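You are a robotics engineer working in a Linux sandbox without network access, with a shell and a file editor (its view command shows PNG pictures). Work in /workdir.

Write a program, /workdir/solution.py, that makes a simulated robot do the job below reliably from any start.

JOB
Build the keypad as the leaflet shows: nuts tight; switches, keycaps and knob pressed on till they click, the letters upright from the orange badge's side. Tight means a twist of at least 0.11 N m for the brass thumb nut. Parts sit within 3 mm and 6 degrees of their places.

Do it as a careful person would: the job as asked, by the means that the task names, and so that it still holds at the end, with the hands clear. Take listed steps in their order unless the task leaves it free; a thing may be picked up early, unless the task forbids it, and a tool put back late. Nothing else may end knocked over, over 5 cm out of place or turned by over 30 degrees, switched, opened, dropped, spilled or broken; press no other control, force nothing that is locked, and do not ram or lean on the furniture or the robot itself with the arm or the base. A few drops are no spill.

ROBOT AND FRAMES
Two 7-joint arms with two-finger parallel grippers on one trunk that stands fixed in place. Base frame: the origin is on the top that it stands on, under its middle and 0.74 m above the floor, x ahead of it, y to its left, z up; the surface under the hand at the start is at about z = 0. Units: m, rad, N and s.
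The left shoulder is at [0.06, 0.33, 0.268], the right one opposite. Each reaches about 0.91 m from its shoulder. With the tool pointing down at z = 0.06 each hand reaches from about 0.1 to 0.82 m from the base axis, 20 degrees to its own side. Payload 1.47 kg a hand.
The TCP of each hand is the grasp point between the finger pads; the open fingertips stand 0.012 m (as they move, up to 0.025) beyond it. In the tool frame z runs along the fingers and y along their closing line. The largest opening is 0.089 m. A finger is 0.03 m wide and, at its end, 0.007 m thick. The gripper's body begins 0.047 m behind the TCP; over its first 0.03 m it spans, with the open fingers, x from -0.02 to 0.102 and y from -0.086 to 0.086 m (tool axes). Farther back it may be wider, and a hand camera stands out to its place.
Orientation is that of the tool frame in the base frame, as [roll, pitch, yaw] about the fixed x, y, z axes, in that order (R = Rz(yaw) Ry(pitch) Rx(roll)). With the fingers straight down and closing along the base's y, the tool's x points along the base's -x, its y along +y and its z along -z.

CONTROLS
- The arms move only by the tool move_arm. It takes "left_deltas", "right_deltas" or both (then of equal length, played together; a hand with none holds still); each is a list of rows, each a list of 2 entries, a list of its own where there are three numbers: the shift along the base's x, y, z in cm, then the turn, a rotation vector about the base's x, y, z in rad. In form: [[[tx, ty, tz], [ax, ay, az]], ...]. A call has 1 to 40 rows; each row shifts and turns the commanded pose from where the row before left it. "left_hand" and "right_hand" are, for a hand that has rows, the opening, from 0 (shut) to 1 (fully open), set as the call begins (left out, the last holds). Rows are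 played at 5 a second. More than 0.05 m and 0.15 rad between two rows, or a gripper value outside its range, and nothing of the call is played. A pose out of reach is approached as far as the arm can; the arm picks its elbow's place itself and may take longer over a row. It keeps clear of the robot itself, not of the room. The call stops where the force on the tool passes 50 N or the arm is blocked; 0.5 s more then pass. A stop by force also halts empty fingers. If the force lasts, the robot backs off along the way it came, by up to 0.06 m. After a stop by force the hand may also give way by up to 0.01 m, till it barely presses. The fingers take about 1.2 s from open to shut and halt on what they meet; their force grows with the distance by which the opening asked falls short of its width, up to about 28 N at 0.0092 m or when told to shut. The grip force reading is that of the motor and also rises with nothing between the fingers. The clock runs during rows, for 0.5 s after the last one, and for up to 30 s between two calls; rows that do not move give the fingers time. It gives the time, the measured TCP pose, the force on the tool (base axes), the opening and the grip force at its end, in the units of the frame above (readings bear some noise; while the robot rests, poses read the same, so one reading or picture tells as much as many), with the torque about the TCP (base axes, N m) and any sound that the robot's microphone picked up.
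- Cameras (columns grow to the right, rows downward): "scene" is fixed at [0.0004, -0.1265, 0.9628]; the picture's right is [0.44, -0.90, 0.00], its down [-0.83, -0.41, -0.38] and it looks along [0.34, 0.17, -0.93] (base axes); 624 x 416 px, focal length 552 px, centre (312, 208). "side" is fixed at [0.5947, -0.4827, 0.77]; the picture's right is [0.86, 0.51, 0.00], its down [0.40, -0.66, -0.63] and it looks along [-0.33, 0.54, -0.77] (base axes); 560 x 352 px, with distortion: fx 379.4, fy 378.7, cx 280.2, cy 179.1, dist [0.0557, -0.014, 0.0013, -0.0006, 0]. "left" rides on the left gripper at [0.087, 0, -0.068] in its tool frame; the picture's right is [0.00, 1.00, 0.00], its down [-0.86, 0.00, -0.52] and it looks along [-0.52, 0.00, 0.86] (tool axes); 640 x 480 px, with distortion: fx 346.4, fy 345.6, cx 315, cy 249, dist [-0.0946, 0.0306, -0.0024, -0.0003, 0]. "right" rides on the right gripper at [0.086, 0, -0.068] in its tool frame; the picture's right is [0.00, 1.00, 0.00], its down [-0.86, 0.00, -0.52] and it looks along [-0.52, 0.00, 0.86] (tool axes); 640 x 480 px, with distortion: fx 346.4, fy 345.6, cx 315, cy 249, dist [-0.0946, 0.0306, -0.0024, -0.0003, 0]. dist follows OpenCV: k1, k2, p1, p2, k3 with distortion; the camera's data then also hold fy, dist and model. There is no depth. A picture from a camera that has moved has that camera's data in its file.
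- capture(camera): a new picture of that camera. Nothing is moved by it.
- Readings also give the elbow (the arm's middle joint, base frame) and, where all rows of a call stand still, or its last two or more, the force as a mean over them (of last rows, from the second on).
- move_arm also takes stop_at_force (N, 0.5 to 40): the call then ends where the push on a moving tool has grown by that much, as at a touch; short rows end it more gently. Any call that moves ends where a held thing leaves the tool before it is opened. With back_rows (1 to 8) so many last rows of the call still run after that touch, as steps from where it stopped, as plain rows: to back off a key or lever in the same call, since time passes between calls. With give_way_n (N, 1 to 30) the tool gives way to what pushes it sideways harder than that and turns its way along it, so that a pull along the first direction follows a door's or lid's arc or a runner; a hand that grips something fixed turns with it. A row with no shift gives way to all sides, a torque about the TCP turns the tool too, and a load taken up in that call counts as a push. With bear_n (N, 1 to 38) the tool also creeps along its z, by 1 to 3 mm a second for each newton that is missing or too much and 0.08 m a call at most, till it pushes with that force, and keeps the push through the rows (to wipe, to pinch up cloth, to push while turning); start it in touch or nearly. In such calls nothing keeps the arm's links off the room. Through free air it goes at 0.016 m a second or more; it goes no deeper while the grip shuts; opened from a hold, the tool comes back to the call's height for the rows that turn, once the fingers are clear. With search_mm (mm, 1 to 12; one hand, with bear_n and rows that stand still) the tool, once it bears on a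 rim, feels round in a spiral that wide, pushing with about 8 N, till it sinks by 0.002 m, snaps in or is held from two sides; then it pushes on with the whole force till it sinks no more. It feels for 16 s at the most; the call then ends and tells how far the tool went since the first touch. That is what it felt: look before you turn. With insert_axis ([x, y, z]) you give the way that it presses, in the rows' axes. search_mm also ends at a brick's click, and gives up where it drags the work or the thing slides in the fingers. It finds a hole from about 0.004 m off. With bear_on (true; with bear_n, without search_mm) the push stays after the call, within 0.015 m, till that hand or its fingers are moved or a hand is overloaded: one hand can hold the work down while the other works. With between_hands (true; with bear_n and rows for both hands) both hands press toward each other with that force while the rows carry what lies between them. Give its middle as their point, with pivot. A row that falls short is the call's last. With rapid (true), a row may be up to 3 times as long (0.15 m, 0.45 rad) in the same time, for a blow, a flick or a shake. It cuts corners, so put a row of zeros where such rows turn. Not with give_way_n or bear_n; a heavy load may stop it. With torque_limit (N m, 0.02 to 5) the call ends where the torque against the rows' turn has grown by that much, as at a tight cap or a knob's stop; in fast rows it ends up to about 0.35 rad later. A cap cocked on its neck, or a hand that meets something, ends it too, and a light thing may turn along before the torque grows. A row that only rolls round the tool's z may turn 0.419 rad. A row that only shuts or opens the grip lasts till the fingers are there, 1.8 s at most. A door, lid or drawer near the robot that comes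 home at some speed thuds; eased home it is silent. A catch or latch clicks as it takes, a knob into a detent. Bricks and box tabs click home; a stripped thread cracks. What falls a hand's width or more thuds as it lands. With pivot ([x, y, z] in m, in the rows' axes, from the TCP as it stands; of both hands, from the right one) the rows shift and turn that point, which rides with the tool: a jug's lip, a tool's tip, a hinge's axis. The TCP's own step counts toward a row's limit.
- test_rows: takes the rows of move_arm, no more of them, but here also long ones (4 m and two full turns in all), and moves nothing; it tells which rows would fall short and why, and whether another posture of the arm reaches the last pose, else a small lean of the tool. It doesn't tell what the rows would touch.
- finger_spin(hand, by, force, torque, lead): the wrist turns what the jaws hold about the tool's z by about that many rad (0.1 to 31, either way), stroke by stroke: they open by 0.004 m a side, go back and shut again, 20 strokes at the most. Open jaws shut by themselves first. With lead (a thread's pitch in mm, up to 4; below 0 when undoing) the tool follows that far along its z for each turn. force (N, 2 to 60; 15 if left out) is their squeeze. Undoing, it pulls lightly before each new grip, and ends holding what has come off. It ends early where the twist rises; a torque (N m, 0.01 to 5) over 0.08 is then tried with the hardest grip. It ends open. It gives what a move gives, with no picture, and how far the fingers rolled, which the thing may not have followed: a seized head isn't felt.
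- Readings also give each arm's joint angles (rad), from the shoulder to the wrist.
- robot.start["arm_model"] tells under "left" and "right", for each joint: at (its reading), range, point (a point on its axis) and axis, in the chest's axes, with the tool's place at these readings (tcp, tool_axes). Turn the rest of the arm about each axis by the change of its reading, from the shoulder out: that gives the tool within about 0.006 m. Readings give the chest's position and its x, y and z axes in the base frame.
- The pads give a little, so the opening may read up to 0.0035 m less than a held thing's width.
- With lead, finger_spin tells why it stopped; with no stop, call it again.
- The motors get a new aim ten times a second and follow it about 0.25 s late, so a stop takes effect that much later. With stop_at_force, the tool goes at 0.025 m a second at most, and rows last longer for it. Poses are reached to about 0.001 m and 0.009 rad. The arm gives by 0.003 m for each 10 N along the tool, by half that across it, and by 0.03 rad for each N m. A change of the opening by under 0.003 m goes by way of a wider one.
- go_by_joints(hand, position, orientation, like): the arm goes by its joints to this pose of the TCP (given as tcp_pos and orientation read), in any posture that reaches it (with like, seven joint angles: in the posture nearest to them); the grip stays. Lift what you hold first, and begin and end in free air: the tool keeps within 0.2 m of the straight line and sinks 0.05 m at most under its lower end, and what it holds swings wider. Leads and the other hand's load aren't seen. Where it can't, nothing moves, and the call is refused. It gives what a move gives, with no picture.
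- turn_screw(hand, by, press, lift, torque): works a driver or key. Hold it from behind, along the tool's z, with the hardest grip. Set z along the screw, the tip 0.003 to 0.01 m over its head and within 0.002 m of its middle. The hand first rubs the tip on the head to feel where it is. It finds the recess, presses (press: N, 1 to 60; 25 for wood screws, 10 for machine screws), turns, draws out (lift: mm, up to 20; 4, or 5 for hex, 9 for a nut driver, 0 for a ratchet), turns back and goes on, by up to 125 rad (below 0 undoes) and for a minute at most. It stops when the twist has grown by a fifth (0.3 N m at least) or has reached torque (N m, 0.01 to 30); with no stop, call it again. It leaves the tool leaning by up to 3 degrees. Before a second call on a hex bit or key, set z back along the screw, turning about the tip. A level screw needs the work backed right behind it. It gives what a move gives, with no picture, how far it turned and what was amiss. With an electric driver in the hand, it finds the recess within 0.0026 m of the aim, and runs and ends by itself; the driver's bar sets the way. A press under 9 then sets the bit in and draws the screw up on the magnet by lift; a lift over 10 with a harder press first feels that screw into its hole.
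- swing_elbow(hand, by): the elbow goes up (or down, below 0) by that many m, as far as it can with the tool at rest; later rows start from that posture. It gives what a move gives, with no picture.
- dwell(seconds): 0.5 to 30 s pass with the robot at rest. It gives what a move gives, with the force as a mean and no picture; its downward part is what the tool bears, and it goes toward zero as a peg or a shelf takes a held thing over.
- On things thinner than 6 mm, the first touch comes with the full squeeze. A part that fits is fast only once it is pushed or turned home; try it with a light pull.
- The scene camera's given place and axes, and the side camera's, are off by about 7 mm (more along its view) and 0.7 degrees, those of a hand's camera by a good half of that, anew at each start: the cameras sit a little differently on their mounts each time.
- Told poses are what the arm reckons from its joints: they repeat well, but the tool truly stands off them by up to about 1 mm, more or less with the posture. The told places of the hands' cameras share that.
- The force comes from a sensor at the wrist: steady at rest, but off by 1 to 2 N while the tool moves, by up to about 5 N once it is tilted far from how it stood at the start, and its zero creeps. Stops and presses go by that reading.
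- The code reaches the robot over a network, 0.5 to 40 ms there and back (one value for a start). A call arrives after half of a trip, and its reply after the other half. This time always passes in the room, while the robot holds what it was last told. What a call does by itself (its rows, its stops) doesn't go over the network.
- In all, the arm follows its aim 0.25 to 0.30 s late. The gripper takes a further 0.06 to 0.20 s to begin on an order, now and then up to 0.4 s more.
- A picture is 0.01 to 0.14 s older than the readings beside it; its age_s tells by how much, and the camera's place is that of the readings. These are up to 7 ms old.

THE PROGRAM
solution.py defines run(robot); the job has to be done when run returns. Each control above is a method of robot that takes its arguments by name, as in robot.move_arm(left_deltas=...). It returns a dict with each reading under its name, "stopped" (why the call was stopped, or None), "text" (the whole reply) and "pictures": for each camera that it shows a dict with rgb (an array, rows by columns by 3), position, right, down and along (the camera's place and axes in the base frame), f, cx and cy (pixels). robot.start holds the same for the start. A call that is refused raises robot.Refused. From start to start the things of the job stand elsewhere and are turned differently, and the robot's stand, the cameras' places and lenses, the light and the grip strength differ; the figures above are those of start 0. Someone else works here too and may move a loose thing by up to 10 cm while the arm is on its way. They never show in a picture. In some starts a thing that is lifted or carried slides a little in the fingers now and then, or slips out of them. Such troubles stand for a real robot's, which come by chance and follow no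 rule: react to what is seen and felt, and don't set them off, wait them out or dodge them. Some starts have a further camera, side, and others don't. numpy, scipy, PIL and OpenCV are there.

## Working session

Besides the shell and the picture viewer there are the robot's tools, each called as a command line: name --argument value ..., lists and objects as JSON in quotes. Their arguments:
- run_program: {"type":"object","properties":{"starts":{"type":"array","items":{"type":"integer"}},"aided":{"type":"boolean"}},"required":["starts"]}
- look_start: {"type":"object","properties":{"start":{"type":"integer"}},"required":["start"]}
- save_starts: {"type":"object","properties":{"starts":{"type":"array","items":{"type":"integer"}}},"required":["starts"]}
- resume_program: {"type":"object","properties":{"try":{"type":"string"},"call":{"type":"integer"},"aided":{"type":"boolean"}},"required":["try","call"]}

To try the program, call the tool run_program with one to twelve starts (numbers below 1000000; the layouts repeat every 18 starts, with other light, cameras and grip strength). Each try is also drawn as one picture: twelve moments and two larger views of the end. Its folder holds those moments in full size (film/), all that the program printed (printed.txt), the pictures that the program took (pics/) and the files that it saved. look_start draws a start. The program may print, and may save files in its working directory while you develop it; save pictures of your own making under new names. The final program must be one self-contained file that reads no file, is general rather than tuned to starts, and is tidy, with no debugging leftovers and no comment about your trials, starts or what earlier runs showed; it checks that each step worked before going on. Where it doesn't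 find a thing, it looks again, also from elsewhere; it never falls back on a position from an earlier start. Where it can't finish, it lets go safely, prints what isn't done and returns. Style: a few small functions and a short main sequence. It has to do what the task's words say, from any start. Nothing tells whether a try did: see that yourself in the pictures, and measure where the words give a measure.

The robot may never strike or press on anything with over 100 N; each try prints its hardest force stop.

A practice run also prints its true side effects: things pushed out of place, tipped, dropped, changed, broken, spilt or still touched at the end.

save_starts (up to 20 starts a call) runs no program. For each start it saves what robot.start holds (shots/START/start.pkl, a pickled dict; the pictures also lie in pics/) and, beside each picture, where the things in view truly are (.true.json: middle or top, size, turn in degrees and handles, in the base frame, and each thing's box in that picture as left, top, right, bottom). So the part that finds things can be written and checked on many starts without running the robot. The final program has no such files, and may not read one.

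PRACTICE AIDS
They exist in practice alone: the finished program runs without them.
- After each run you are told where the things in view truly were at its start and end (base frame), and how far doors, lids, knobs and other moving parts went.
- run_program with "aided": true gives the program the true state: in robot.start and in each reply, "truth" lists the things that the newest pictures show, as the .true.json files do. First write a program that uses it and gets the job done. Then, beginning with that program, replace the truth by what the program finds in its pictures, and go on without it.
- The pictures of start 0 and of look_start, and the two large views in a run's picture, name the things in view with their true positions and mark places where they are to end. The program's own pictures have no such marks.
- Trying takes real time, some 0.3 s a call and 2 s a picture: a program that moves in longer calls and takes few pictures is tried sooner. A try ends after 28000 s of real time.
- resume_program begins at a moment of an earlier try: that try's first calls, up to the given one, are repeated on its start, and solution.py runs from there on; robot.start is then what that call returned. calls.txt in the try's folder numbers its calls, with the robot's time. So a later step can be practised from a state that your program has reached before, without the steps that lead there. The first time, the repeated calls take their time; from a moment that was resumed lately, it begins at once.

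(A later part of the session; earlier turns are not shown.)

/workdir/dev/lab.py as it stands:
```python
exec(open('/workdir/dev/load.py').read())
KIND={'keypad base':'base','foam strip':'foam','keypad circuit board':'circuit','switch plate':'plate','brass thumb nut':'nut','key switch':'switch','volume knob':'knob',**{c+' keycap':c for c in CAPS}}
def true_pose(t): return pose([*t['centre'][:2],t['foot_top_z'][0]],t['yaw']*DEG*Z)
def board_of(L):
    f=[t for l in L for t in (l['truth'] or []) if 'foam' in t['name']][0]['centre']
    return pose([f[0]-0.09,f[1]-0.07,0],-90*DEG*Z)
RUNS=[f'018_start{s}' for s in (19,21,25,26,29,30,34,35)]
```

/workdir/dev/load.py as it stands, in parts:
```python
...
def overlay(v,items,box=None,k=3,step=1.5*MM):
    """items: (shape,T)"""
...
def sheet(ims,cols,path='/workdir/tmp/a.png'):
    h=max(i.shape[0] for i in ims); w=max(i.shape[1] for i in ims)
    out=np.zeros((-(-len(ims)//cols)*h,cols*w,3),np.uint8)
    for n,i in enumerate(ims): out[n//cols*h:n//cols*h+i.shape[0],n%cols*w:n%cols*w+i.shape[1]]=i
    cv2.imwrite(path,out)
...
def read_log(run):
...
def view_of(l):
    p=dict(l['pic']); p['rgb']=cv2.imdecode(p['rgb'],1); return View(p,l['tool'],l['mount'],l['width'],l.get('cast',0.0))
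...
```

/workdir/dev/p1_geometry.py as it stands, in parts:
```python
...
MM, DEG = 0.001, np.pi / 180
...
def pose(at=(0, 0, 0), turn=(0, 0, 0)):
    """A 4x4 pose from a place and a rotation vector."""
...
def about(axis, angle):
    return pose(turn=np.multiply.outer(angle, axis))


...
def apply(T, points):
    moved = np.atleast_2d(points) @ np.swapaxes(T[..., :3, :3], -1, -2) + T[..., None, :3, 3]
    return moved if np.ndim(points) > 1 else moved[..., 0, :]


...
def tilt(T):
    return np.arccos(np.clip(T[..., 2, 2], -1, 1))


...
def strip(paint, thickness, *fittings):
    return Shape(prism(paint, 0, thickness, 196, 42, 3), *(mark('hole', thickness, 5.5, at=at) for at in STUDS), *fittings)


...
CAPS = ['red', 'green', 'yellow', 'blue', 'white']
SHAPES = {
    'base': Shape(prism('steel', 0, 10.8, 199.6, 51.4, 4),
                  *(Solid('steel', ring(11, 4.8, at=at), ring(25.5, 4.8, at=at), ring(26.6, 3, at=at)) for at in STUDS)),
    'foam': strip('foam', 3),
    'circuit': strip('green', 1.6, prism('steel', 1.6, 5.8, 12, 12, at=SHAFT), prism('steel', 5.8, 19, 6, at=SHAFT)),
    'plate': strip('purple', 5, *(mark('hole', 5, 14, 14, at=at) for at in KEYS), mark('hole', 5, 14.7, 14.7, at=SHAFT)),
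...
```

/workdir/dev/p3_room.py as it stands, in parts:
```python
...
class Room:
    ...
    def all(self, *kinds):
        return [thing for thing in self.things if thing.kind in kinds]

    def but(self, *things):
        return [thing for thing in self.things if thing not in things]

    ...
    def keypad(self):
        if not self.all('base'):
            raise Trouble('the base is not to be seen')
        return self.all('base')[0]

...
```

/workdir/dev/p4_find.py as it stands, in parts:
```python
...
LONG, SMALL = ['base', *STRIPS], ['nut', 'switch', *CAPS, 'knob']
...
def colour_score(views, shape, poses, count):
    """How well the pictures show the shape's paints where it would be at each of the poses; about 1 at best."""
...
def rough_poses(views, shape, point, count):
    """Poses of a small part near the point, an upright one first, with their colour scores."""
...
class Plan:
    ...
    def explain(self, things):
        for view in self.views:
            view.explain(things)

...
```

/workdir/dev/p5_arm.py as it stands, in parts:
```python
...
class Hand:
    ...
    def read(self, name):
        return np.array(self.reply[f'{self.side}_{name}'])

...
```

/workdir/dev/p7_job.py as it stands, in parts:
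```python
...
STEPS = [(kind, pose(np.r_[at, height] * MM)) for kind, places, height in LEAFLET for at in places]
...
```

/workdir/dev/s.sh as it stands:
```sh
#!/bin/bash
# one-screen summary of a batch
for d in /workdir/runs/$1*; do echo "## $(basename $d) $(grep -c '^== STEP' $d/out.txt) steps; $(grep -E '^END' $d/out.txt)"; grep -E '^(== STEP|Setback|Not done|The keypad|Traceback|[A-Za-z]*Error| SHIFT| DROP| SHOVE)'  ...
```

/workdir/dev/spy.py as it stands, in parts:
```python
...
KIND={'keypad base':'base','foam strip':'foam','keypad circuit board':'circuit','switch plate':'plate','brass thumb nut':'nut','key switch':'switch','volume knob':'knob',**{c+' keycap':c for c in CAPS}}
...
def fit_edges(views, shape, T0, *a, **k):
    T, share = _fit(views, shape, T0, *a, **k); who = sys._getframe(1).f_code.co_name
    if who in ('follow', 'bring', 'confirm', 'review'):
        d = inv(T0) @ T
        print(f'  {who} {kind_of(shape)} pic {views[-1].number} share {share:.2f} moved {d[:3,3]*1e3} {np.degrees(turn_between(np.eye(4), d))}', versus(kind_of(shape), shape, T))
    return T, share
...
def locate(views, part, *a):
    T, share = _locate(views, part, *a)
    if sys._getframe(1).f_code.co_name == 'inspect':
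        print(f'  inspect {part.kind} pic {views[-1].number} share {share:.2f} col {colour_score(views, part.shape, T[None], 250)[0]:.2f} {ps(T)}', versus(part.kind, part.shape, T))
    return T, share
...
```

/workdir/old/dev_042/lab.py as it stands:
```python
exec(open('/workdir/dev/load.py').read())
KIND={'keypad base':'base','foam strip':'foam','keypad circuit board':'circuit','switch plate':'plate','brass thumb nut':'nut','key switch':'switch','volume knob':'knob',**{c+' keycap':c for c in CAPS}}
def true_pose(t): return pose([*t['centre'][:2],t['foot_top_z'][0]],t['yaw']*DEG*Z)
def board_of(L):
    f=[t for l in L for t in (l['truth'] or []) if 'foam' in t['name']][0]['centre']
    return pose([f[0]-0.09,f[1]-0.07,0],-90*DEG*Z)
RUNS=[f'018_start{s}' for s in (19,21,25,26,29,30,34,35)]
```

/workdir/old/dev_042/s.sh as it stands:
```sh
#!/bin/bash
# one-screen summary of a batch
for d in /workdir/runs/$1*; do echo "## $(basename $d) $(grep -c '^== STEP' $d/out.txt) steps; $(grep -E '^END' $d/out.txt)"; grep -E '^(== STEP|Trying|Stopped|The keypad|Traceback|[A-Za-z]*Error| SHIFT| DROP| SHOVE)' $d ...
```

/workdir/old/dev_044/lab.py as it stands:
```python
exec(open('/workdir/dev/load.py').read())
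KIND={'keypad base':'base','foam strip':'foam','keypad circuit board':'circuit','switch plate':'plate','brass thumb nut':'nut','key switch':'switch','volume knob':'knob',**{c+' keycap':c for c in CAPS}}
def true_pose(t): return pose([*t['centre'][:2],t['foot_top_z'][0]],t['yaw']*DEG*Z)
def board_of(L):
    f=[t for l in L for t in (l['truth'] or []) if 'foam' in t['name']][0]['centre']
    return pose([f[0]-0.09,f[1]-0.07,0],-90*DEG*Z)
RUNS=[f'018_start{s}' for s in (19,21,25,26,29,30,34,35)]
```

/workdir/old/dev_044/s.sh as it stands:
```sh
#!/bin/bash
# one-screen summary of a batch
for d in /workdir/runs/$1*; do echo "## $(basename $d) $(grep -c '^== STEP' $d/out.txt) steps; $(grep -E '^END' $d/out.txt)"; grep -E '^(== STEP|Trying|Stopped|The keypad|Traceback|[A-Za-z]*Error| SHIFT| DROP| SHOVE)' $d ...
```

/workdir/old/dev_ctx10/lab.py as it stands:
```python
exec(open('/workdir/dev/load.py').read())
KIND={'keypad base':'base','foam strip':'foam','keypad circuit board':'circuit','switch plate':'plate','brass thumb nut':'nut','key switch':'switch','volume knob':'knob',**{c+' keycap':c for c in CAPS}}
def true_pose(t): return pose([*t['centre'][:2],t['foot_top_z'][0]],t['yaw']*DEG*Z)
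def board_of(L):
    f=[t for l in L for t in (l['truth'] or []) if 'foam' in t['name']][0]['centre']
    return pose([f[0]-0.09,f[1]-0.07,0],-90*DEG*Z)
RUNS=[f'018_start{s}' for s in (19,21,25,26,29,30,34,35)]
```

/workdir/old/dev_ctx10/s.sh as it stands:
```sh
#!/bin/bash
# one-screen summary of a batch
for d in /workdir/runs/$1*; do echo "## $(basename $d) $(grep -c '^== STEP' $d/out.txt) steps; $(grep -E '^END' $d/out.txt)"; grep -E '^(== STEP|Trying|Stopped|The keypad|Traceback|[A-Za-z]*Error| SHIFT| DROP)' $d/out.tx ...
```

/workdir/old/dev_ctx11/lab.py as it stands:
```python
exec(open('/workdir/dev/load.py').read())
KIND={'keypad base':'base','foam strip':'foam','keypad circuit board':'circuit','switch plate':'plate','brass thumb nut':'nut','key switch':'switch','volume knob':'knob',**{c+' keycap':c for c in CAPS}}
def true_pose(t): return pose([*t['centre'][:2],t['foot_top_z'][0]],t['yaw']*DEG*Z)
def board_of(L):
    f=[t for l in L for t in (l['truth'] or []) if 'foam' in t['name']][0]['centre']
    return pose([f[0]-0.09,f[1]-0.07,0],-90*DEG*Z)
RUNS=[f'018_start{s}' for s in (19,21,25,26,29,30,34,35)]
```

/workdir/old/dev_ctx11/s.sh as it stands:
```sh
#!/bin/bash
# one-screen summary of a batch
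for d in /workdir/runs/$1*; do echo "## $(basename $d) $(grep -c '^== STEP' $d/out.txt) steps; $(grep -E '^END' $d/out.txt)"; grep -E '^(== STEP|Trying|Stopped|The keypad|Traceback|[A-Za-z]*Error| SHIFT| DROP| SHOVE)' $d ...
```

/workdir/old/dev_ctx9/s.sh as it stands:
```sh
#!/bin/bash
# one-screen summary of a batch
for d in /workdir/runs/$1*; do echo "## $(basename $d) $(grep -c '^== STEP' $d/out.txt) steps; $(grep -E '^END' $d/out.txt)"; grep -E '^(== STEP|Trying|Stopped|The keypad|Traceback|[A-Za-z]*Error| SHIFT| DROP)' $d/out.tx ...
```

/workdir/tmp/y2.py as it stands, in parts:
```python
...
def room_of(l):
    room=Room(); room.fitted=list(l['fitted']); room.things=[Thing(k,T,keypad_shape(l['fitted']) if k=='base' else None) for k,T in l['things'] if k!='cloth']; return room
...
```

```bash
cd /workdir; dev/s.sh 045 100 20; echo; sed -n '/SABOTAGE/,$p' runs/045_start242/out.txt | sed 's/ q \[[^]]*\]//; s/the force on the tool changed by as much as[^\[]*/STOP/; s/stopped ([a-z ]*)://' | cut -c1-190 | head -60
```

```text
## 045_start235 18 steps; END calls 606 t 2411 cpu 89 MB 248
foam: shift base|nut: shift nut|switch: the switch is not where it was seen.|2x switch: shift switch|red: shift red|yellow: shift yellow|review: not seen to sit home: green.|review: The keypad is built.|
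## 045_start238 18 steps; END calls 509 t 2150 cpu 66 MB 247
nut: shift nut|2x switch: shift switch|review: The keypad is built.|
## 045_start242 18 steps; END calls 610 t 2582 cpu 87 MB 247
switch: shift switch|switch: the switch is not where it was seen.|2x switch: shift switch|switch: the switch came loose again.|switch: shift switch|green: shift green|yellow: shift yellow|white: shift white|review: The keypad is built.|
## 045_start243 18 steps; END calls 582 t 2379 cpu 88 MB 250
plate: the plate has slipped out of the fingers.|switch: shift switch|green: shift green|yellow: the yellow does not go into its place.|white: shift white|knob: shift knob|review: The keypad is built.|
## 045_start244 18 steps; END calls 569 t 2179 cpu 75 MB 246
foam: shift base|circuit: shift circuit|circuit: the circuit no longer lies as it did.|circuit: shift circuit|3x switch: shift switch|red: shift red|review: The keypad is built.|
## 045_start247 18 steps; END calls 502 t 2309 cpu 81 MB 246
foam: shift base|switch: the switch came loose again.|review: not seen to sit home: white.|review: The keypad is built.|
## 045_start250 18 steps; END calls 647 t 2431 cpu 114 MB 249
circuit: the circuit has slipped out of the fingers.|2x nut: shift nut|switch: shift switch|switch: the switch cannot be taken hold of.|switch: the switch is not where it was seen.|2x switch: shift switch|red: shift red|blue: shift blue|knob: shift knob|review: not seen to sit home: red.|review: The keypad is built.|
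## 045_start251 5 steps; END calls 370 t 4109 cpu 54 MB 250
circuit: the fingers do not get down to the circuit.|2x nut: shift nut|nut: the nut has slipped out of the fingers.|3x nut: the nut did not come tight.|nut: Traceback (most recent call last):|nut: SystemError: dev stop|

 SABOTAGE white
    #597 go r [265.5 -26.6 113.9] y-89 l-0  F[ 0.3  0.  -0.2] Tz -0.01 w 88.8 t 1250/2539/83  
    #598 mo r [265.1 -26.   84.1] y-89 l-1 _hand=0.283 F[0.3 0.  0.2] Tz -0.01 w 25.1 t 1252/2541/83  
    #599 mo r [265.3 -25.5  63.8] y-89 l-1 force=4 F[0.5 0.  0. ] Tz -0.01 w 25.1 t 1253/2544/83  
    #600 mo r [265.5 -25.6  63.8] y-89 l-1 _hand=0.07 F[ 1.1 -0.3  0.2] Tz 0.02 w 18.1 t 1255/2548/83  
    #601 mo r [265.2 -25.9  68.2] y-89 l-1  F[0.4 0.  0. ] Tz -0.01 w 18.1 t 1257/2557/83  ['heard: pop, pop']
    #602 mo r [265.1 -26.   68.2] y-89 l-1 _hand=0.283 F[ 0.3  0.1 -0.1] Tz -0.01 w 25.7 t 1258/2559/83  
    #603 mo r [265.3 -25.9 118.8] y-89 l-0 force=7 F[ 0.4  0.  -0.1] Tz -0.01 w 25.7 t 1261/2562/83  
== STEP review call 603 t 2562
    #604 mo r [265.4 -25.7 117.9] y-89 l-0 _hand=1.0 F[0.3 0.1 0. ] Tz -0.01 w 88.8 t 1263/2564/83  
    #605 go r [265.4 -13.9  93.7] y-90 l-0  F[0.4 0.  0.1] Tz -0.01 w 88.8 t 1264/2565/84  
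    #607 go r [279.    9.6  93.2] y30 l-0  F[0.2 0.3 0.2] Tz -0.01 w 88.8 t 1267/2570/84  
  review red pic 149 share 0.88 moved [-0.8  0.  -0.7] [ 0.4  0.2 -0.2] ERR [ 0.3  1.1 -0.2] dy 0.3 true tilt 0
  review green pic 149 share 0.72 moved [-0.7 -0.1 -0.6] [-0.4  1.4  0.1] ERR [ 0.4  0.8 -0.2] dy 0.6 true tilt 0
  review yellow pic 149 share 0.74 moved [-0.2 -0.1 -0.4] [-0.6 -1.6 -0.1] ERR [ 0.6  0.6 -0. ] dy 0.4 true tilt 0
  review blue pic 149 share 0.63 moved [-0.3 -0.2  0.5] [-0.1 -0.4 -0.1] ERR [ 0.6  0.6 -1.1] dy -0.6 true tilt 0
  review white pic 149 share 0.70 moved [0.2 0.1 0.7] [-0.4 -2.8 -1.3] ERR [ 0.1  0.4 -0.9] dy 0.2 true tilt 0
  review knob pic 149 share 0.72 moved [ 0.3  0.2 -0.4] [0.4 0.6 0.1] 
 TRUE after repair red 43.0/-90/0 green 43.0/-90/0 yellow 43.0/-90/0 blue 45.0/-89/0 white 45.0/-91/0
The keypad is built.
    #609 go r [ 269.5 -400.4  460. ] y-45 l0  F[0.6 0.2 0.1] Tz -0.02 w 88.8 t 1273/2581/87  
    #610 go l [269.4 400.1 459.8] y-180 l-0  F[ 0.3  1.1 -0.2] Tz 0.03 w 88.8 t 1274/2582/87  
END calls 610 t 2582 cpu 87 MB 247
```

```bash
cd /workdir; sed -n '/== STEP nut/,$p' runs/045_start251/out.txt | sed 's/ q \[[^]]*\]//; s/the force on the tool changed by as much as[^\[]*/STOP/; s/stopped ([a-z ]*)://' | grep -v " go [lr]" | cut -c1-200 | sed -n '1,130p'
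```

```text
== STEP nut call 125 t 327
  inspect nut pic 37 share 0.73 col 0.73 [121.8  -6.9   0.1] yaw 65.0 tilt 0.0 ERR [-0.2  0.1 -0.6] dy 0.0 true tilt 0
 SHIFT nut [121.8  -6.9   0.1] yaw 65.0 tilt 0.0
 GRASP nut left hold [-11.4  -0.   27. ] w 18
  follow nut pic 38 share 0.78 moved [ 0.3 -0.1 -0. ] [-0.   0.  -0.3] ERR [ 0.1  0.3 -0.6] dy 0.0 true tilt 0
    #133 mo l [122.8  -7.5  48.9] y-55 l15 _hand=0.278 F[-0.1  0.5 -0.1] Tz 0.01 w 25.2 t 190/342/23  
    #134 mo l [119.4  -3.3  29.8] y-55 l15 force=4 F[0.  0.1 0. ] Tz 0.01 w 25.2 t 192/344/23  
  follow nut pic 39 share 0.81 moved [-0.2  0.   0. ] [-0.   0.   0.7] ERR [-0.   0.2 -0.6] dy 0.0 true tilt 0
    #136 mo l [119.4  -3.2  29.7] y-55 l15 _hand=0.064 F[-0.1  0.3  0. ] Tz 0.01 w 17.6 t 193/347/23  
    #137 mo l [123.9  -9.5  78.8] y-55 l15 force=7 F[ 0.1  0.3 -0.5] Tz 0.0 w 17.6 t 196/352/23  
    #139 mo l [340.6 -40.3  57. ] y-30 l15  F[-0.3  0.7 -0.4] Tz 0.03 w 17.6 t 200/360/24  
    #140 mo l [336.7 -37.   37.5] y-30 l15 force=3 F[-0.1  0.5  0.8] Tz 0.02 w 17.6 t 202/366/24 stopped in row 11 (left hand): STOP
    #141 mo l [336.6 -38.1  37.5] y-30 l15 _hand=0.277 F[-0.1  0.5  0. ] Tz 0.02 w 24.8 t 204/369/24  
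    #142 mo l [343.1 -40.8  86.9] y-30 l15 force=7 F[-0.3  0.4 -0.2] Tz 0.01 w 24.8 t 207/371/24  
    #143 mo l [343.1 -40.8  86.8] y-30 l15 _hand=1.0 F[-0.2  0.5 -0.2] Tz 0.02 w 88.9 t 208/373/24  
  inspect nut pic 41 share 0.70 col 0.90 [340.7 -39.2   8. ] yaw 12.6 tilt 0.0 ERR [ 0.7 -0.2 -0.7] dy 0.0 true tilt 0
 GRASP nut left hold [ 0.   0.  27.9] w 18
  follow nut pic 42 share 0.60 moved [ 0.3  0.3 -0. ] [-0.   0.   0.3] ERR [ 0.9  0.1 -0.7] dy 0.0 true tilt 0
    #150 mo l [340.5 -38.4  56.3] y-257 l-0 _hand=0.278 F[-0.3  0.3  0.4] Tz 0.0 w 24.8 t 216/386/25  
    #151 mo l [340.8 -38.8  36.3] y-257 l-0 force=4 F[-0.3  0.1  0.4] Tz 0.01 w 24.8 t 218/388/25  
  follow nut pic 43 share 0.72 moved [-0.4 -0.   0. ] [ 0.  -0.   0.7] ERR [ 0.5  0.  -0.6] dy 0.0 true tilt 0
    #153 mo l [340.8 -38.9  36.2] y-257 l-0 _hand=0.064 F[-0.3  0.3  0.3] Tz 0.0 w 18.0 t 219/391/25  
    #154 mo l [340.6 -38.7  86. ] y-257 l-0 force=7 F[-0.3  0.5 -0.1] Tz -0.01 w 18.0 t 222/394/25  
  bring nut pic 44 share 0.69 moved [0.  0.1 0.2] [ 0.  -0.3 -0. ] ERR [0.3 0.9 0.1] dy 0.0 true tilt 1
    #157 mo l [272.5  88.2 107.7] y-270 l1  F[-0.1  0.4  0. ] Tz -0.01 w 18.0 t 224/399/25  
    #158 mo l [272.6  87.8  67.2] y90 l1  F[-0.1  0.3  0.2] Tz 0.0 w 18.0 t 226/403/25  
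    #159 mo l [272.5  87.9  62. ] y90 l1 force=4 F[ 0.6  0.  -0.8] Tz -0.01 w 18.0 t 228/407/25 stopped in row 6 (left hand): STOP
    #160 fi l [272.2  87.6  60.5] y-30 l1 by=25 force=15 orque=0.15 lead=0.8 F[-0.2  0.5 -0.2] Tz 0.0 w 27.7 t 289/547/25  ['fingers rolled: 17.802', 'strokes: 7']
    #161 mo l [272.1  87.4  59.4] y-30 l1 force=4 F[-0.2  0.4  0. ] Tz 0.0 w 27.7 t 290/548/25  
    #162 fi l [272.7  87.1  57.5] y-21 l-0 by=25 force=15 orque=0.15 lead=0.8 F[-0.2  0.5  0. ] Tz 0.0 w 27.7 t 349/710/25  ['fingers rolled: 15.533', 'strokes: 6']
    #163 mo l [272.7  87.1  57.5] y-21 l-0 force=4 F[-0.2  0.7  0. ] Tz 0.0 w 27.7 t 350/711/25  
    #164 fi l [272.8  87.5  57. ] y-206 l1 by=25 force=15 orque=0.15 lead=0.8 F[-0.3  0.2 -0.1] Tz -0.01 w 27.7 t 384/788/25 the twist at the wrist rose to the torque asked for ['fingers rolled: 4.032
    #165 mo l [272.8  87.5  57. ] y-206 l1 force=4 F[-0.3  0.2  0. ] Tz 0.0 w 27.7 t 384/789/25  
    #166 mo l [272.8  87.5  57. ] y-206 l1  F[-0.2  0.3 -0.1] Tz 0.0 w 27.7 t 385/790/25  
    #167 mo l [272.8  87.5  57. ] y-206 l1 _hand=0.0 F[-0.3  0.   0.1] Tz 0.0 w 17.6 t 386/793/25  
    #168 mo l [273.   87.4  57. ] y-211 l1  F[ 0.1 -0.2 -0.2] Tz 0.08 w 18.0 t 387/795/25  
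    #169 mo l [272.9  87.4  57. ] y-217 l1  F[0.  0.1 0. ] Tz 0.09 w 18.0 t 388/797/25  
    #170 mo l [272.5  87.7  57.1] y-223 l1  F[-0.3  0.2 -0.3] Tz 0.05 w 18.0 t 388/798/25  
    #171 mo l [272.8  87.4  57.1] y-229 l0  F[-0.4  0.2  0. ] Tz 0.01 w 17.6 t 389/800/25  
    #172 mo l [272.9  87.2  57.1] y-234 l0  F[-0.2  0.4 -0.1] Tz 0.08 w 17.6 t 390/802/25  
    #173 mo l [272.8  87.2  57.1] y-240 l0  F[-0.5  0.1  0. ] Tz 0.14 w 17.6 t 391/804/25  
 FASTEN screw_on gap 9.8 -> -0.3 True
    #174 mo l [272.8  87.2  57.1] y-240 l0 _hand=0.277 F[ 0.   0.3 -0.1] Tz 0.0 w 24.8 t 392/806/25  
    #175 mo l [273.   87.5 107.5] y-240 l0 force=7 F[-0.2  0.5  0. ] Tz 0.0 w 24.8 t 394/808/25  
== STEP nut call 175 t 808
    #176 mo l [272.3  87.2 107.4] y-240 l0 _hand=1.0 F[-0.1  0.7  0. ] Tz 0.0 w 88.9 t 396/810/25  
  inspect base pic 46 share 0.72 col 1.02 [265.5   1.    7.3] yaw -90.2 tilt 0.4 ERR [ 0.5 -0.1 -1.4] dy -0.2 true tilt 0
  inspect nut pic 48 share 0.66 col 0.70 [155.4 356.6   0.1] yaw 12.1 tilt 0.0 ERR [-0.6 -0.4 -0.6] dy 0.0 true tilt 0
 SHIFT nut [155.4 356.6   0.1] yaw 12.1 tilt 0.0
    #187 go_by_joints l REFUSED [172.8 337.4  73.2] [0.41, -0.51, 0.0, 3.02, -0.26, 1.21, -0.26] it found no way there; nothing moved
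 GRASP nut left hold [ 8.   0.  28.7] w 18
  follow nut pic 49 share 0.83 moved [0.3 0.3 0. ] [ 0.   0.  -0.2] ERR [-0.4 -0.  -0.6] dy 0.0 true tilt 0
    #190 mo l [175.8 350.   45. ] y-198 l-35 _hand=0.278 F[-0.3  0.9  0. ] Tz 0.11 w 24.5 t 419/843/30  
    #191 mo l [165.7 353.2  29.4] y-198 l-35 force=4 F[-0.1  0.8  0.3] Tz 0.09 w 24.5 t 420/845/30 stopped in row 5 (left hand): STOP
  follow nut pic 50 share 0.80 moved [-0.6  0.1  0. ] [0.  0.  0.2] ERR [-1.   0.  -0.5] dy 0.0 true tilt 0
    #193 mo l [165.7 353.2  29.6] y-198 l-35 _hand=0.064 F[-0.3  0.8  0.7] Tz 0.1 w 17.6 t 422/848/30  
    #194 mo l [180.8 347.6  74. ] y-198 l-35 force=7 F[-0.4  1.1 -0.5] Tz 0.1 w 17.6 t 424/852/30  
    #196 mo l [351.9 -20.5  53.5] y-120 l-35  F[-0.5  0.7  0.4] Tz 0.11 w 17.6 t 428/859/30  
    #197 mo l [345.9 -30.4  37.6] y-120 l-35 force=3 F[-0.4  1.   0.7] Tz 0.12 w 17.6 t 430/864/30 stopped in row 11 (left hand): STOP
    #198 mo l [345.9 -30.4  37.5] y-120 l-35 _hand=0.277 F[-0.4  1.   0.4] Tz 0.11 w 24.8 t 432/866/30  
    #199 mo l [353.6 -16.   82.6] y-120 l-35 force=7 F[-0.4  0.7  0.2] Tz 0.1 w 24.8 t 434/868/30  
    #200 mo l [353.6 -16.1  82.5] y-120 l-35 _hand=1.0 F[-0.5  0.6  0.3] Tz 0.09 w 88.9 t 436/870/30  
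  inspect nut pic 52 share 0.72 col 0.92 [340.8 -39.6   8.3] yaw 35.6 tilt 0.0 ERR [ 0.8  0.4 -0.4] dy 0.0 true tilt 0
 GRASP nut left hold [ 0.   0.  27.9] w 18
  follow nut pic 53 share 0.58 moved [-0.  -0.2  0. ] [-0.  -0.   0.1] ERR [ 0.9  0.3 -0.4] dy 0.0 true tilt 0
    #207 mo l [340.6 -39.4  56. ] y66 l-0 _hand=0.278 F[0.2 0.4 0. ] Tz 0.0 w 24.5 t 445/882/31  
    #208 mo l [341.2 -39.5  35.8] y66 l0 force=4 F[0.4 0.4 0.1] Tz 0.01 w 24.5 t 446/884/31  
  follow nut pic 54 share 0.92 moved [0.2 0.1 0. ] [ 0.  -0.  -0.1] ERR [ 1.   0.4 -0.4] dy 0.0 true tilt 0
    #210 mo l [340.9 -39.7  36.9] y66 l0 _hand=0.064 F[0.  0.5 0.5] Tz 0.0 w 17.3 t 448/887/31  
    #211 mo l [340.9 -39.3  86.3] y66 l0 force=7 F[ 0.2  0.3 -0.1] Tz -0.01 w 5.0 t 450/891/31  
Setback: the nut has slipped out of the fingers.
    #212 mo l [341.  -39.3  86.3] y66 l0 _hand=1.0 F[ 0.2  0.5 -0.1] Tz -0.01 w 88.9 t 452/893/31  
 SURVEY base(266,1) white(392,-313) knob(277,-363) red(355,-357) blue(144,123) nut(371,-46) switch(212,-56) green(207,43) switch(210,157) switch(103,-93) switch(446,-236) yellow(62,-116) switch(170,-2
  inspect base pic 64 share 0.80 col 0.97 [265.4   1.1   7.4] yaw -90.5 tilt 0.0 ERR [ 0.4  0.1 -1.3] dy -0.5 true tilt 0
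  inspect nut pic 66 share 0.60 col 0.73 [370.4 -46.1   4.6] yaw 89.9 tilt 0.0 ERR [ 0.4 -0.1 -4.1] dy 0.0 true tilt 180
 GRASP nut right hold [-0.  -0.  27.9] w 18
  follow nut pic 67 share 0.71 moved [0.2 0.2 0. ] [ 0.   0.  -0.1] ERR [ 0.2  0.  -4.1] dy 0.0 true tilt 180
    #240 mo r [370.8 -46.2  52.8] y-150 l0 _hand=0.278 F[-0.4 -0.5 -0.1] Tz 0.0 w 24.8 t 496/968/38  
    #241 mo r [370.7 -46.3  32.9] y-150 l0 force=4 F[-0.3 -0.5  0.1] Tz -0.01 w 24.8 t 497/970/38  
  follow nut pic 68 share 0.60 moved [-0.2 -0.1  0. ] [ 0.   0.  -0.7] ERR [ 0.3 -0.2 -4.1] dy 0.0 true tilt 180
    #243 mo r [370.7 -46.3  32.9] y-150 l0 _hand=0.064 F[-0.5 -0.4  0. ] Tz 0.0 w 17.6 t 498/976/38  
    #244 mo r [370.5 -46.2  82.5] y-150 l0 force=7 F[-0.5 -0.5 -0.3] Tz 0.0 w 17.6 t 501/981/38  
  bring nut pic 69 share 0.66 moved [-0.  -0.   0.5] [-0.1  1.3 -0.1] ERR [ 0.7 -0.3 -3.4] dy 0.0 true tilt 180
    #247 mo r [272.1 -86.3 107. ] y-150 l1  F[-0.3 -0.4 -0.4] Tz -0.01 w 17.6 t 503/987/39  
    #248 mo r [272.1 -87.   66.5] y-150 l1  F[-0.3 -0.4 -0.5] Tz -0.01 w 17.6 t 506/991/39  
    #249 mo r [272.2 -86.   66.8] y-150 l1  F[-0.5 -0.5 -0.4] Tz 0.0 w 17.6 t 507/994/39  
    #250 mo r [272.1 -85.5  60.1] y-150 l1 force=4 F[-0.4 -0.4  0. ] Tz -0.01 w 17.6 t 509/998/39 stopped in row 9 (right hand): STOP
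    #251 fi r [271.3 -87.9  60.5] y69 l-1 by=25 force=15 orque=0.15 lead=0.8 F[-0.4 -0.4 -0.1] Tz -0.02 w 27.7 t 571/1115/39  ['fingers rolled: 18.151', 'strokes: 7']
    #252 mo r [271.3 -87.7  57. ] y69 l-1 force=4 F[-0.5 -0.6 -0.2] Tz -0.01 w 27.7 t 572/1117/39  
    #253 fi r [272.  -87.5  58.4] y29 l-1 by=25 force=15 orque=0.15 lead=0.8 F[-0.4 -0.5 -0.2] Tz -0.01 w 27.7 t 632/1230/39  ['fingers rolled: 16.406', 'strokes: 6']
    #254 mo r [271.7 -88.   56. ] y29 l-1 force=4 F[-0.5 -0.6 -0.2] Tz 0.0 w 27.7 t 633/1232/39  
    #255 fi r [271.8 -88.   55.9] y28 l-1 by=25 force=15 orque=0.15 lead=0.8 F[-0.4 -0.5 -0.6] Tz -0.01 w 27.7 t 703/1379/39  ['fingers rolled: 18.85', 'strokes: 7']
    #256 mo r [271.9 -87.9  57.1] y28 l-1 force=4 F[-0.2 -0.4 -0.4] Tz -0.01 w 27.7 t 703/1382/39  
    #257 fi r [272.  -87.6  56.7] y27 l-1 by=25 force=15 orque=0.15 lead=0.8 F[ 0.  -0.7  0. ] Tz -0.01 w 27.7 t 763/1504/39  ['fingers rolled: 15.708', 'strokes: 6']
    #258 mo r [272.1 -87.6  56.7] y27 l-1 force=4 F[-0.1 -0.7 -0.1] Tz -0.01 w 27.7 t 764/1505/39  
    #259 fi r [273.3 -88.   57.7] y26 l-1 by=25 force=15 orque=0.15 lead=0.8 F[-0.3 -0.7 -0.1] Tz -0.02 w 27.7 t 833/1647/39  ['fingers rolled: 18.85', 'strokes: 7']
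    #260 mo r [273.1 -88.   56.6] y26 l-1 force=4 F[-0.1 -1.   0.1] Tz -0.01 w 27.7 t 834/1649/39  
    #261 fi r [272.8 -87.2  57.1] y26 l-1 by=25 force=15 orque=0.15 lead=0.8 F[-0.4 -0.8 -0.1] Tz -0.02 w 27.7 t 894/1753/39  ['fingers rolled: 15.708', 'strokes: 6']
    #262 mo r [273.  -87.2  57.2] y26 l-1 force=4 F[-0.4 -0.7  0. ] Tz -0.02 w 27.7 t 895/1754/39  
    #263 mo r [273.  -87.3  57.2] y26 l-1 _hand=0.39 F[-0.2 -1.4  0.3] Tz -0.02 w 34.6 t 896/1757/39  
    #264 mo r [272.6 -87.8 107.7] y26 l-1 force=7 F[-0.5 -0.9  0.2] Tz -0.02 w 34.9 t 898/1761/39  
Setback: the nut did not come tight.
    #265 mo r [272.5 -88.  107.6] y26 l-1 _hand=1.0 F[-0.3 -0.9  0.1] Tz -0.02 w 88.6 t 900/1762/39  
  inspect base pic 71 share 0.80 col 0.91 [265.6   0.5   6.9] yaw -90.5 tilt 0.1 ERR [ 0.6  0.5 -1.8] dy -0.5 true tilt 0
  inspect nut pic 73 share 0.77 col 0.55 [272.9 -87.1  26. ] yaw 24.5 tilt 0.0 ERR [-0.1 -0.1 -3.7] dy 0.0 true tilt 180
 GRASP nut right hold [ 0.   0.  27.9] w 18
  follow nut pic 74 share 0.69 moved [0.2 0.1 0. ] [ 0.  -0.  -0.2] ERR [ 0.   0.1 -3.7] dy 0.0 true tilt 180
    #276 mo r [273.3 -87.3  73.8] y84 l-0 _hand=0.278 F[-0.2 -0.7 -0.2] Tz -0.01 w 24.5 t 918/1789/42  
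    #277 mo r [272.7 -87.2  54.5] y84 l-0 force=4 F[-0.3 -1.1  0.7] Tz -0.02 w 24.5 t 920/1793/42 stopped in row 5 (right hand): STOP
  follow nut pic 75 share 0.64 moved [-0.1  0.5  0. ] [ 0.  -0.  -0.1] ERR [-0.3  0.5 -3.7] dy 0.0 true tilt 180
    #279 mo r [272.8 -87.1  54.6] y84 l-0 _hand=0.064 F[-0.2 -0.6  0.3] Tz -0.02 w 17.3 t 921/1798/42  
    #280 mo r [272.7 -87.2  55.5] y84 l-0 force=4 F[-0.5 -0.6 -0.1] Tz -0.01 w 17.3 t 922/1799/42  
    #281 fi r [272.6 -86.9  54.9] y74 l-1 by=25 force=15 orque=0.15 lead=0.8 F[ 0.  -0.6 -0.2] Tz -0.02 w 27.7 t 981/1897/42  ['fingers rolled: 15.882', 'strokes: 6']
    #282 mo r [272.5 -86.9  57.2] y74 l-1 force=4 F[-0.2 -0.5 -0.1] Tz -0.01 w 27.7 t 982/1899/42  
    #283 fi r [272.6 -87.3  57.7] y64 l-1 by=25 force=15 orque=0.15 lead=0.8 F[-0.3 -0.7 -0.3] Tz -0.02 w 27.7 t 1052/2016/42  ['fingers rolled: 19.024', 'strokes: 7']
    #284 mo r [272.9 -87.2  56.5] y64 l-1 force=4 F[-0.3 -0.6 -0.4] Tz -0.02 w 27.7 t 1053/2018/43  
    #285 fi r [272.2 -87.4  57. ] y33 l-0 by=25 force=15 orque=0.15 lead=0.8 F[-0.4 -0.7 -0.1] Tz -0.02 w 27.7 t 1112/2112/43  ['fingers rolled: 16.232', 'strokes: 6']
    #286 mo r [272.2 -87.6  56. ] y33 l-0 force=4 F[-0.5 -0.6 -0.4] Tz -0.02 w 27.7 t 1113/2113/43  
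    #287 fi r [272.6 -87.8  56.1] y32 l0 by=25 force=15 orque=0.15 lead=0.8 F[-0.7 -0.8  0. ] Tz -0.03 w 27.7 t 1173/2194/43  ['fingers rolled: 15.708', 'strokes: 6']
    #288 mo r [272.7 -87.7  56.2] y32 l0 force=4 F[-0.6 -0.5 -0.1] Tz -0.03 w 27.7 t 1174/2196/43  
    #289 fi r [272.7 -87.2  56.8] y31 l0 by=25 force=15 orque=0.15 lead=0.8 F[-0.5 -0.4 -0.1] Tz -0.04 w 27.7 t 1234/2279/43  ['fingers rolled: 15.708', 'strokes: 6']
    #290 mo r [272.8 -87.1  56.8] y31 l0 force=4 F[-0.8 -0.4 -0.4] Tz -0.04 w 27.7 t 1234/2280/43  
    #291 fi r [272.2 -88.5  56.7] y30 l-0 by=25 force=15 orque=0.15 lead=0.8 F[-0.6 -0.5 -0.1] Tz -0.03 w 27.7 t 1294/2384/43  ['fingers rolled: 15.708', 'strokes: 6']
    #292 mo r [272.1 -88.5  56.6] y30 l-0 force=4 F[-0.4 -0.4  0. ] Tz -0.03 w 27.7 t 1294/2386/43  
    #293 mo r [272.1 -88.5  56.6] y30 l-0 _hand=0.39 F[-0.5 -0.4 -0.3] Tz -0.03 w 34.9 t 1295/2387/43  
    #294 mo r [272.2 -89.  106.6] y30 l-0 force=7 F[-0.5 -0.5 -0.3] Tz -0.03 w 34.9 t 1298/2390/43  
Setback: the nut did not come tight.
    #295 mo r [272.3 -88.9 106.6] y30 l-0 _hand=1.0 F[-0.8 -0.5  0. ] Tz -0.03 w 88.9 t 1299/2391/43  
 SURVEY base(266,1) white(390,-312) red(354,-357) knob(278,-364) blue(144,123) green(207,43) switch(210,157) switch(212,-56) switch(103,-94) yellow(61,-116) switch(447,-238) switch(169,-260) nut(275,-
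  inspect base pic 85 share 0.76 col 0.90 [265.9   0.1   8.3] yaw -90.3 tilt 0.1 ERR [ 0.9  0.2 -0.4] dy -0.3 true tilt 0
```

```bash
cd /workdir; grep -hE "^  review|TRUE|SABOT|PUSH|heard|== STEP review" runs/045_start2{35,47,50}/out.txt | sed -n '/== STEP review/,/XXXX/p' | awk '/== STEP review/{p=1} /^    #/{ if (prev ~ /PUSH|TRUE before/ || $0 ~ /pop/) print substr($0,1,60), $NF; prev=$0; next} {print substr($0,1,120); prev=$0}' | grep -v "^  review" | head -50
cat > tmp/n1.py <<'EOF'
exec(open('/workdir/tmp/y2.py').read().split("if __name__")[0])
L=read_log('045_start251')
ims=[]
for a in (65,72):
    V=[view_of(l) for l in L[a:a+2]]; room=room_of(L[a]); part=min(room.all('nut'),key=lambda p:norm(p.centre-[.37,-.046,0] if a==65 else p.centre-[.27,-.087,0]))
    for v in V: v.explain(room.but(part))
    shape=part.shape; G,S=rough_poses(V,shape,part.centre,250); over = pose(shape.middle) @ about(X, np.pi) @ pose(-shape.middle)
    print(S.round(2))
    bl=room.all(*LONG)
    for T0 in [*G[:5],*G[:5]@over]:
        up=tilt(T0)<1e-4
        T,s=fit_edges(V,shape,T0,[2*MM]*3+[0.004 if up else 0.2]*2+[0.2],bl)
        print(int(up),'from',(apply(T0,shape.middle)*1e3).round(1),round(tilt(T0)/DEG),'->',(apply(T,shape.middle)*1e3).round(1),round(tilt(T)/DEG),'share %.2f col %.2f'%(s,colour_score(V,shape,T[None],250)[0]))
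    T,s=locate(V,part,bl); ims+=[overlay(v,[(shape,T)],45,4) for v in V]
    t=[t for t in L[a+1]['truth'] if 'nut' in t['name'] and t['tilt']>90][0]; Tt=pose(t['centre'])@about(X,np.pi)@pose(-shape.middle)
    T,s=fit_edges(V,shape,Tt,[2*MM]*3+[0.004]*2+[0.2],bl); print('true',np.array(t['centre'])*1e3,(apply(T,shape.middle)*1e3).round(1),s,colour_score(V,shape,T[None],250)[0]); ims+=[overlay(v,[(shape,T)],45,4) for v in V]
sheet(ims,4)
EOF
python3 tmp/n1.py
```

```text
== STEP review call 573 t 2294
 TRUE after review red 43.0/-90/0 green 43.0/-90/0 yellow 43.0/-90/0 blue 43.0/-91/0 white 43.0/-91/0
 SABOTAGE yellow
    #583 mo r [329.2  19.2  68. ] y-90 l-0  F[ 0.2 -0.1  0.2 pop']
== STEP review call 585 t 2331
 TRUE before push red 43.0/-90/0 green 45.0/-91/0 yellow 45.0/-90/0 blue 43.0/-90/0 white 43.0/-90/0
 PUSH green
    #594 mo r [329.2  36.6  73. ] y-0 l0 force=15 F[-2.4 -3. snap']
 TRUE after repair red 43.0/-90/0 green 43.0/-91/0 yellow 45.0/-90/0 blue 43.0/-90/0 white 43.0/-90/0
    #297 mo r [278.  -49.8  54.6] y90 l0 _hand=0.242 F[ 0.2  pop']
== STEP review call 469 t 2209
 TRUE after review red 43.0/-90/0 green 43.0/-90/0 yellow 43.0/-89/0 blue 43.0/-89/0 white 43.0/-89/0
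 SABOTAGE white
    #479 mo l [278.  -66.1  67. ] y-270 l0  F[-0.7 -0.2 -0.3 pop']
== STEP review call 481 t 2241
 TRUE before push red 43.0/-90/0 green 43.0/-90/0 yellow 43.0/-89/0 blue 45.0/-98/0 white 45.0/-91/0
 PUSH white
    #490 mo l [277.3 -64.3  73.2] y0 l-0 force=15 F[-1.   0. snap']
 TRUE after repair red 43.0/-90/0 green 43.0/-90/0 yellow 43.0/-89/0 blue 45.0/-98/0 white 43.0/-91/0
== STEP review call 614 t 2318
 TRUE after review red 43.0/-90/0 green 43.0/-90/0 yellow 43.0/-90/0 blue 43.0/-90/0 white 43.0/-90/0
 SABOTAGE red
    #624 mo l [313.8  13.7  68. ] y-270 l0  F[ 1.1 -0.3 -0.1 pop']
== STEP review call 626 t 2352
 TRUE before push red 45.0/-90/0 green 43.0/-90/0 yellow 43.0/-90/0 blue 43.0/-90/0 white 43.0/-90/0
 PUSH red
    #635 mo l [313.4   8.5  73.5] y-180 l0 force=15 F[0.6 0. snap']
 TRUE after repair red 43.0/-90/0 green 43.0/-90/0 yellow 43.0/-90/0 blue 43.0/-90/0 white 43.0/-90/0
[0.83 0.86 0.83 0.82 0.82 0.82 0.82]
1 from [370.3 -46.4  11. ] 0 -> [370.4 -46.1   9.9] 0 share 0.60 col 0.73
0 from [370.8 -46.3  11.8] 171 -> [370.4 -46.2  12.5] 178 share 0.63 col 0.83
0 from [370.7 -46.2  11.6] 167 -> [370.4 -46.2  12.5] 178 share 0.62 col 0.80
0 from [370.7 -46.3  11.9] 167 -> [370.4 -46.2  12.5] 178 share 0.62 col 0.80
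0 from [370.7 -46.3  11.9] 167 -> [370.4 -46.2  12.5] 178 share 0.62 col 0.80
0 from [370.3 -46.4  11. ] 180 -> [370.4 -46.2  12.5] 178 share 0.63 col 0.83
0 from [370.8 -46.3  11.8] 9 -> [370.6 -46.1   9.9] 1 share 0.61 col 0.78
0 from [370.7 -46.2  11.6] 13 -> [370.6 -46.    9.8] 2 share 0.62 col 0.75
0 from [370.7 -46.3  11.9] 13 -> [370.4 -46.1  10.5] 3 share 0.56 col 0.77
0 from [370.7 -46.3  11.9] 13 -> [370.4 -46.1  10.5] 3 share 0.56 col 0.77
true [370. -46.  14.] [370.4 -46.2  12.5] 0.6311607 0.76196545
[0.6  0.64 0.63 0.63 0.62 0.62 0.61]
1 from [272.5 -86.7  34.6] 0 -> [272.9 -87.1  31.3] 0 share 0.77 col 0.55
0 from [273.2 -87.9  34.5] 90 -> [273.1 -87.7  34.4] 88 share 0.47 col 0.68
0 from [272.7 -86.6  33. ] 161 -> [273.  -86.3  32.8] 160 share 0.52 col 0.64
0 from [272.7 -86.6  33. ] 161 -> [273.  -86.3  32.8] 160 share 0.52 col 0.64
0 from [272.7 -86.9  33.2] 158 -> [273.3 -86.8  33.4] 160 share 0.47 col 0.66
0 from [272.5 -86.7  34.6] 180 -> [272.9 -87.2  33.7] 179 share 0.69 col 0.58
0 from [273.2 -87.9  34.5] 90 -> [272.8 -86.8  34.6] 89 share 0.45 col 0.59
0 from [272.7 -86.6  33. ] 19 -> [272.9 -87.6  32.4] 19 share 0.58 col 0.56
0 from [272.7 -86.6  33. ] 19 -> [272.9 -87.6  32.4] 19 share 0.58 col 0.56
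0 from [272.7 -86.9  33.2] 22 -> [273.  -87.2  31.5] 14 share 0.55 col 0.54
true [273. -87.  35.] [272.9 -87.2  33.7] 0.7137723 0.49450812
```

View /workdir/tmp/a.png

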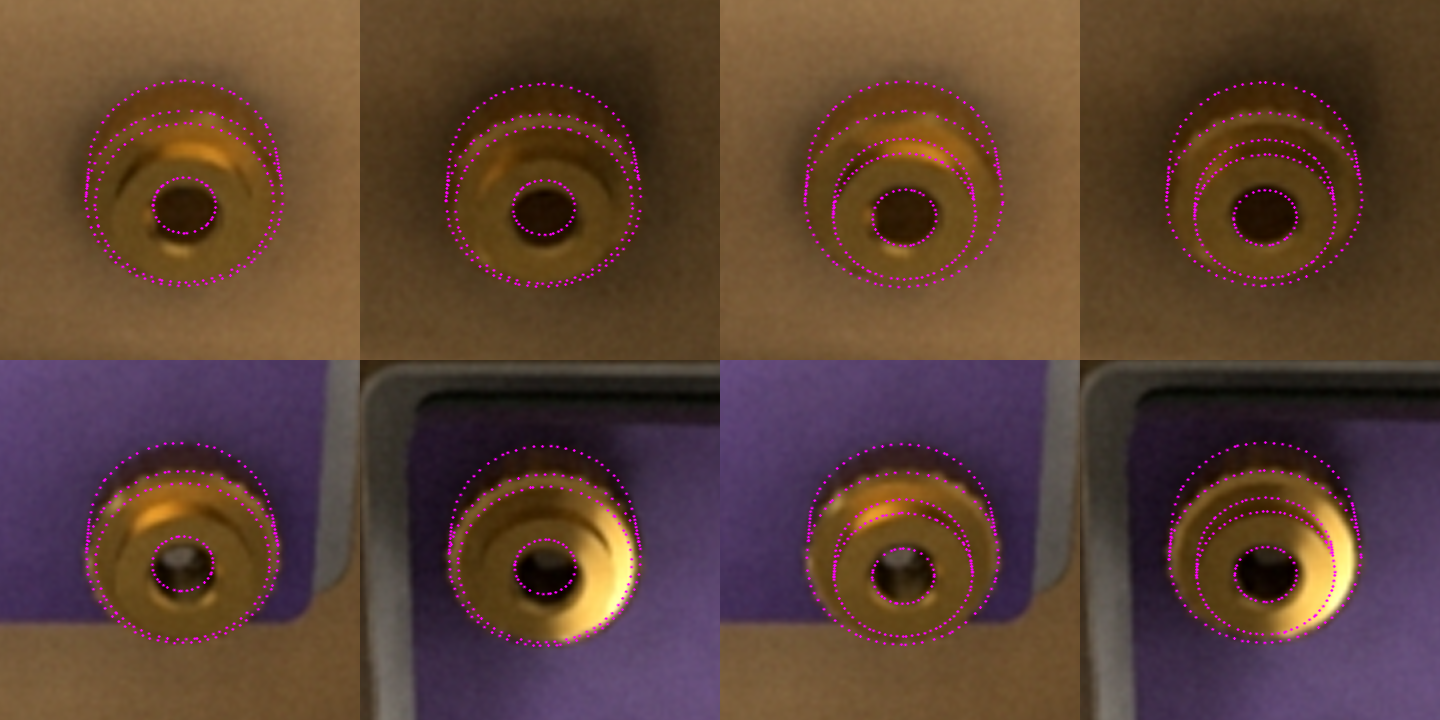

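```bash
cd /workdir; python3 - <<'EOF'
import re,glob,numpy as np,collections
D=collections.defaultdict(list); bad=[]
for f in glob.glob('/workdir/runs/03[3-9]*/out.txt')+glob.glob('/workdir/runs/04[015]*/out.txt'):
    for l in open(f):
        m=re.match(r'  inspect (\w+) pic (\d+) share ([\d.]+) col \S+ \[(.*?)\] yaw \S+ tilt ([\d.]+)',l)
        if m and m[1] not in('base','foam','circuit','plate') and float(m[3])>.5 and float(m[5])<1:
            z=float(m[4].split()[2]); d=z if z<3.5 else z-8
            if z<12: D[m[1] if m[1] in('nut','switch','knob') else 'cap'].append(d)
            if z<12 and d<-1.8: bad.append((f.split('/')[-2],l.strip()[:130]))
for k,v in D.items(): print(k,len(v),np.percentile(v,[0,1,5,25,50,75,95,99,100]).round(1))
for b in bad[:40]: print(b)
EOF
cat > tmp/r1.py <<'EOF'
exec(open('/workdir/tmp/y2.py').read().split("if __name__")[0])
import pickle
cases=[]
for d in sorted(glob.glob('/workdir/runs/045*')):
    L=read_log(d.split('/')[-1]); L=[l for l in L if len(l['fitted'])==16]
    txt=open(d+'/out.txt').read()
    import re
    pics=sorted({int(x) for x in re.findall(r'review red pic (\d+)',txt)}); A=read_log(d.split('/')[-1])
    for p in pics:
        V=[view_of(A[p-1]),view_of(A[p])]; room=room_of(A[p]); z={KIND[t['name']]:t['centre'][2] for l in A[p-1:p+1] for t in l['truth'] if t['name'] in KIND}
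        cases.append((d[-3:],p,V,room.keypad.pose,[int(z.get(k,0)>0.0442) for k in (*CAPS,'knob')]))
pickle.dump([(a,b,[(v.rgb.astype(np.uint8),v.focal,v.centre,v.dist,v.camera,[f.pose for f in v.fingers]) for v in V],K,z) for a,b,V,K,z in cases],open('/workdir/tmp/rev.pkl','wb'))
ims=[]
for a,b,V,K,z in cases:
    if a in('242','247') and sum(z):
        for v in V: ims.append(overlay(v,[(SHAPES[k],K@S) for k,S in STEPS[10:]],150,2))
sheet(ims[:6],3); print(len(cases))
EOF
python3 tmp/r1.py
```

```text
cap 265 [-2.4 -2.  -1.1 -0.6 -0.3  0.   0.4  0.7  1.3]
nut 124 [-3.4 -2.  -0.9 -0.4  0.   0.2  0.7  1.   1. ]
switch 286 [-1.8 -0.8 -0.5  0.   0.4  0.6  1.1  1.3  1.4]
knob 42 [-1.5 -1.5 -1.1 -0.4 -0.   0.3  0.5  0.9  1.1]
('039_start163', 'inspect nut pic 43 share 0.78 col 0.82 [146.  193.2  -2.2] yaw 33.4 tilt 0.0')
('041_start184', 'inspect green pic 173 share 0.97 col 0.99 [ 130.1 -148.5   -1.9] yaw -34.9 tilt 0.0')
('041_start184', 'inspect yellow pic 178 share 0.74 col 0.90 [ 278.  -208.1    5.8] yaw 51.2 tilt 0.0')
('041_start184', 'inspect white pic 178 share 0.67 col 0.83 [ 295.  -253.4    5.9] yaw 164.8 tilt 0.0')
('045_start242', 'inspect green pic 110 share 0.91 col 0.93 [ 161.8 -243.6    5.6] yaw -162.5 tilt 0.0 ERR [ 0.8  0.4 -2.5] dy 0.5 true tilt 0')
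('045_start251', 'inspect nut pic 66 share 0.60 col 0.73 [370.4 -46.1   4.6] yaw 89.9 tilt 0.0 ERR [ 0.4 -0.1 -4.1] dy 0.0 true tilt 180')
17
```

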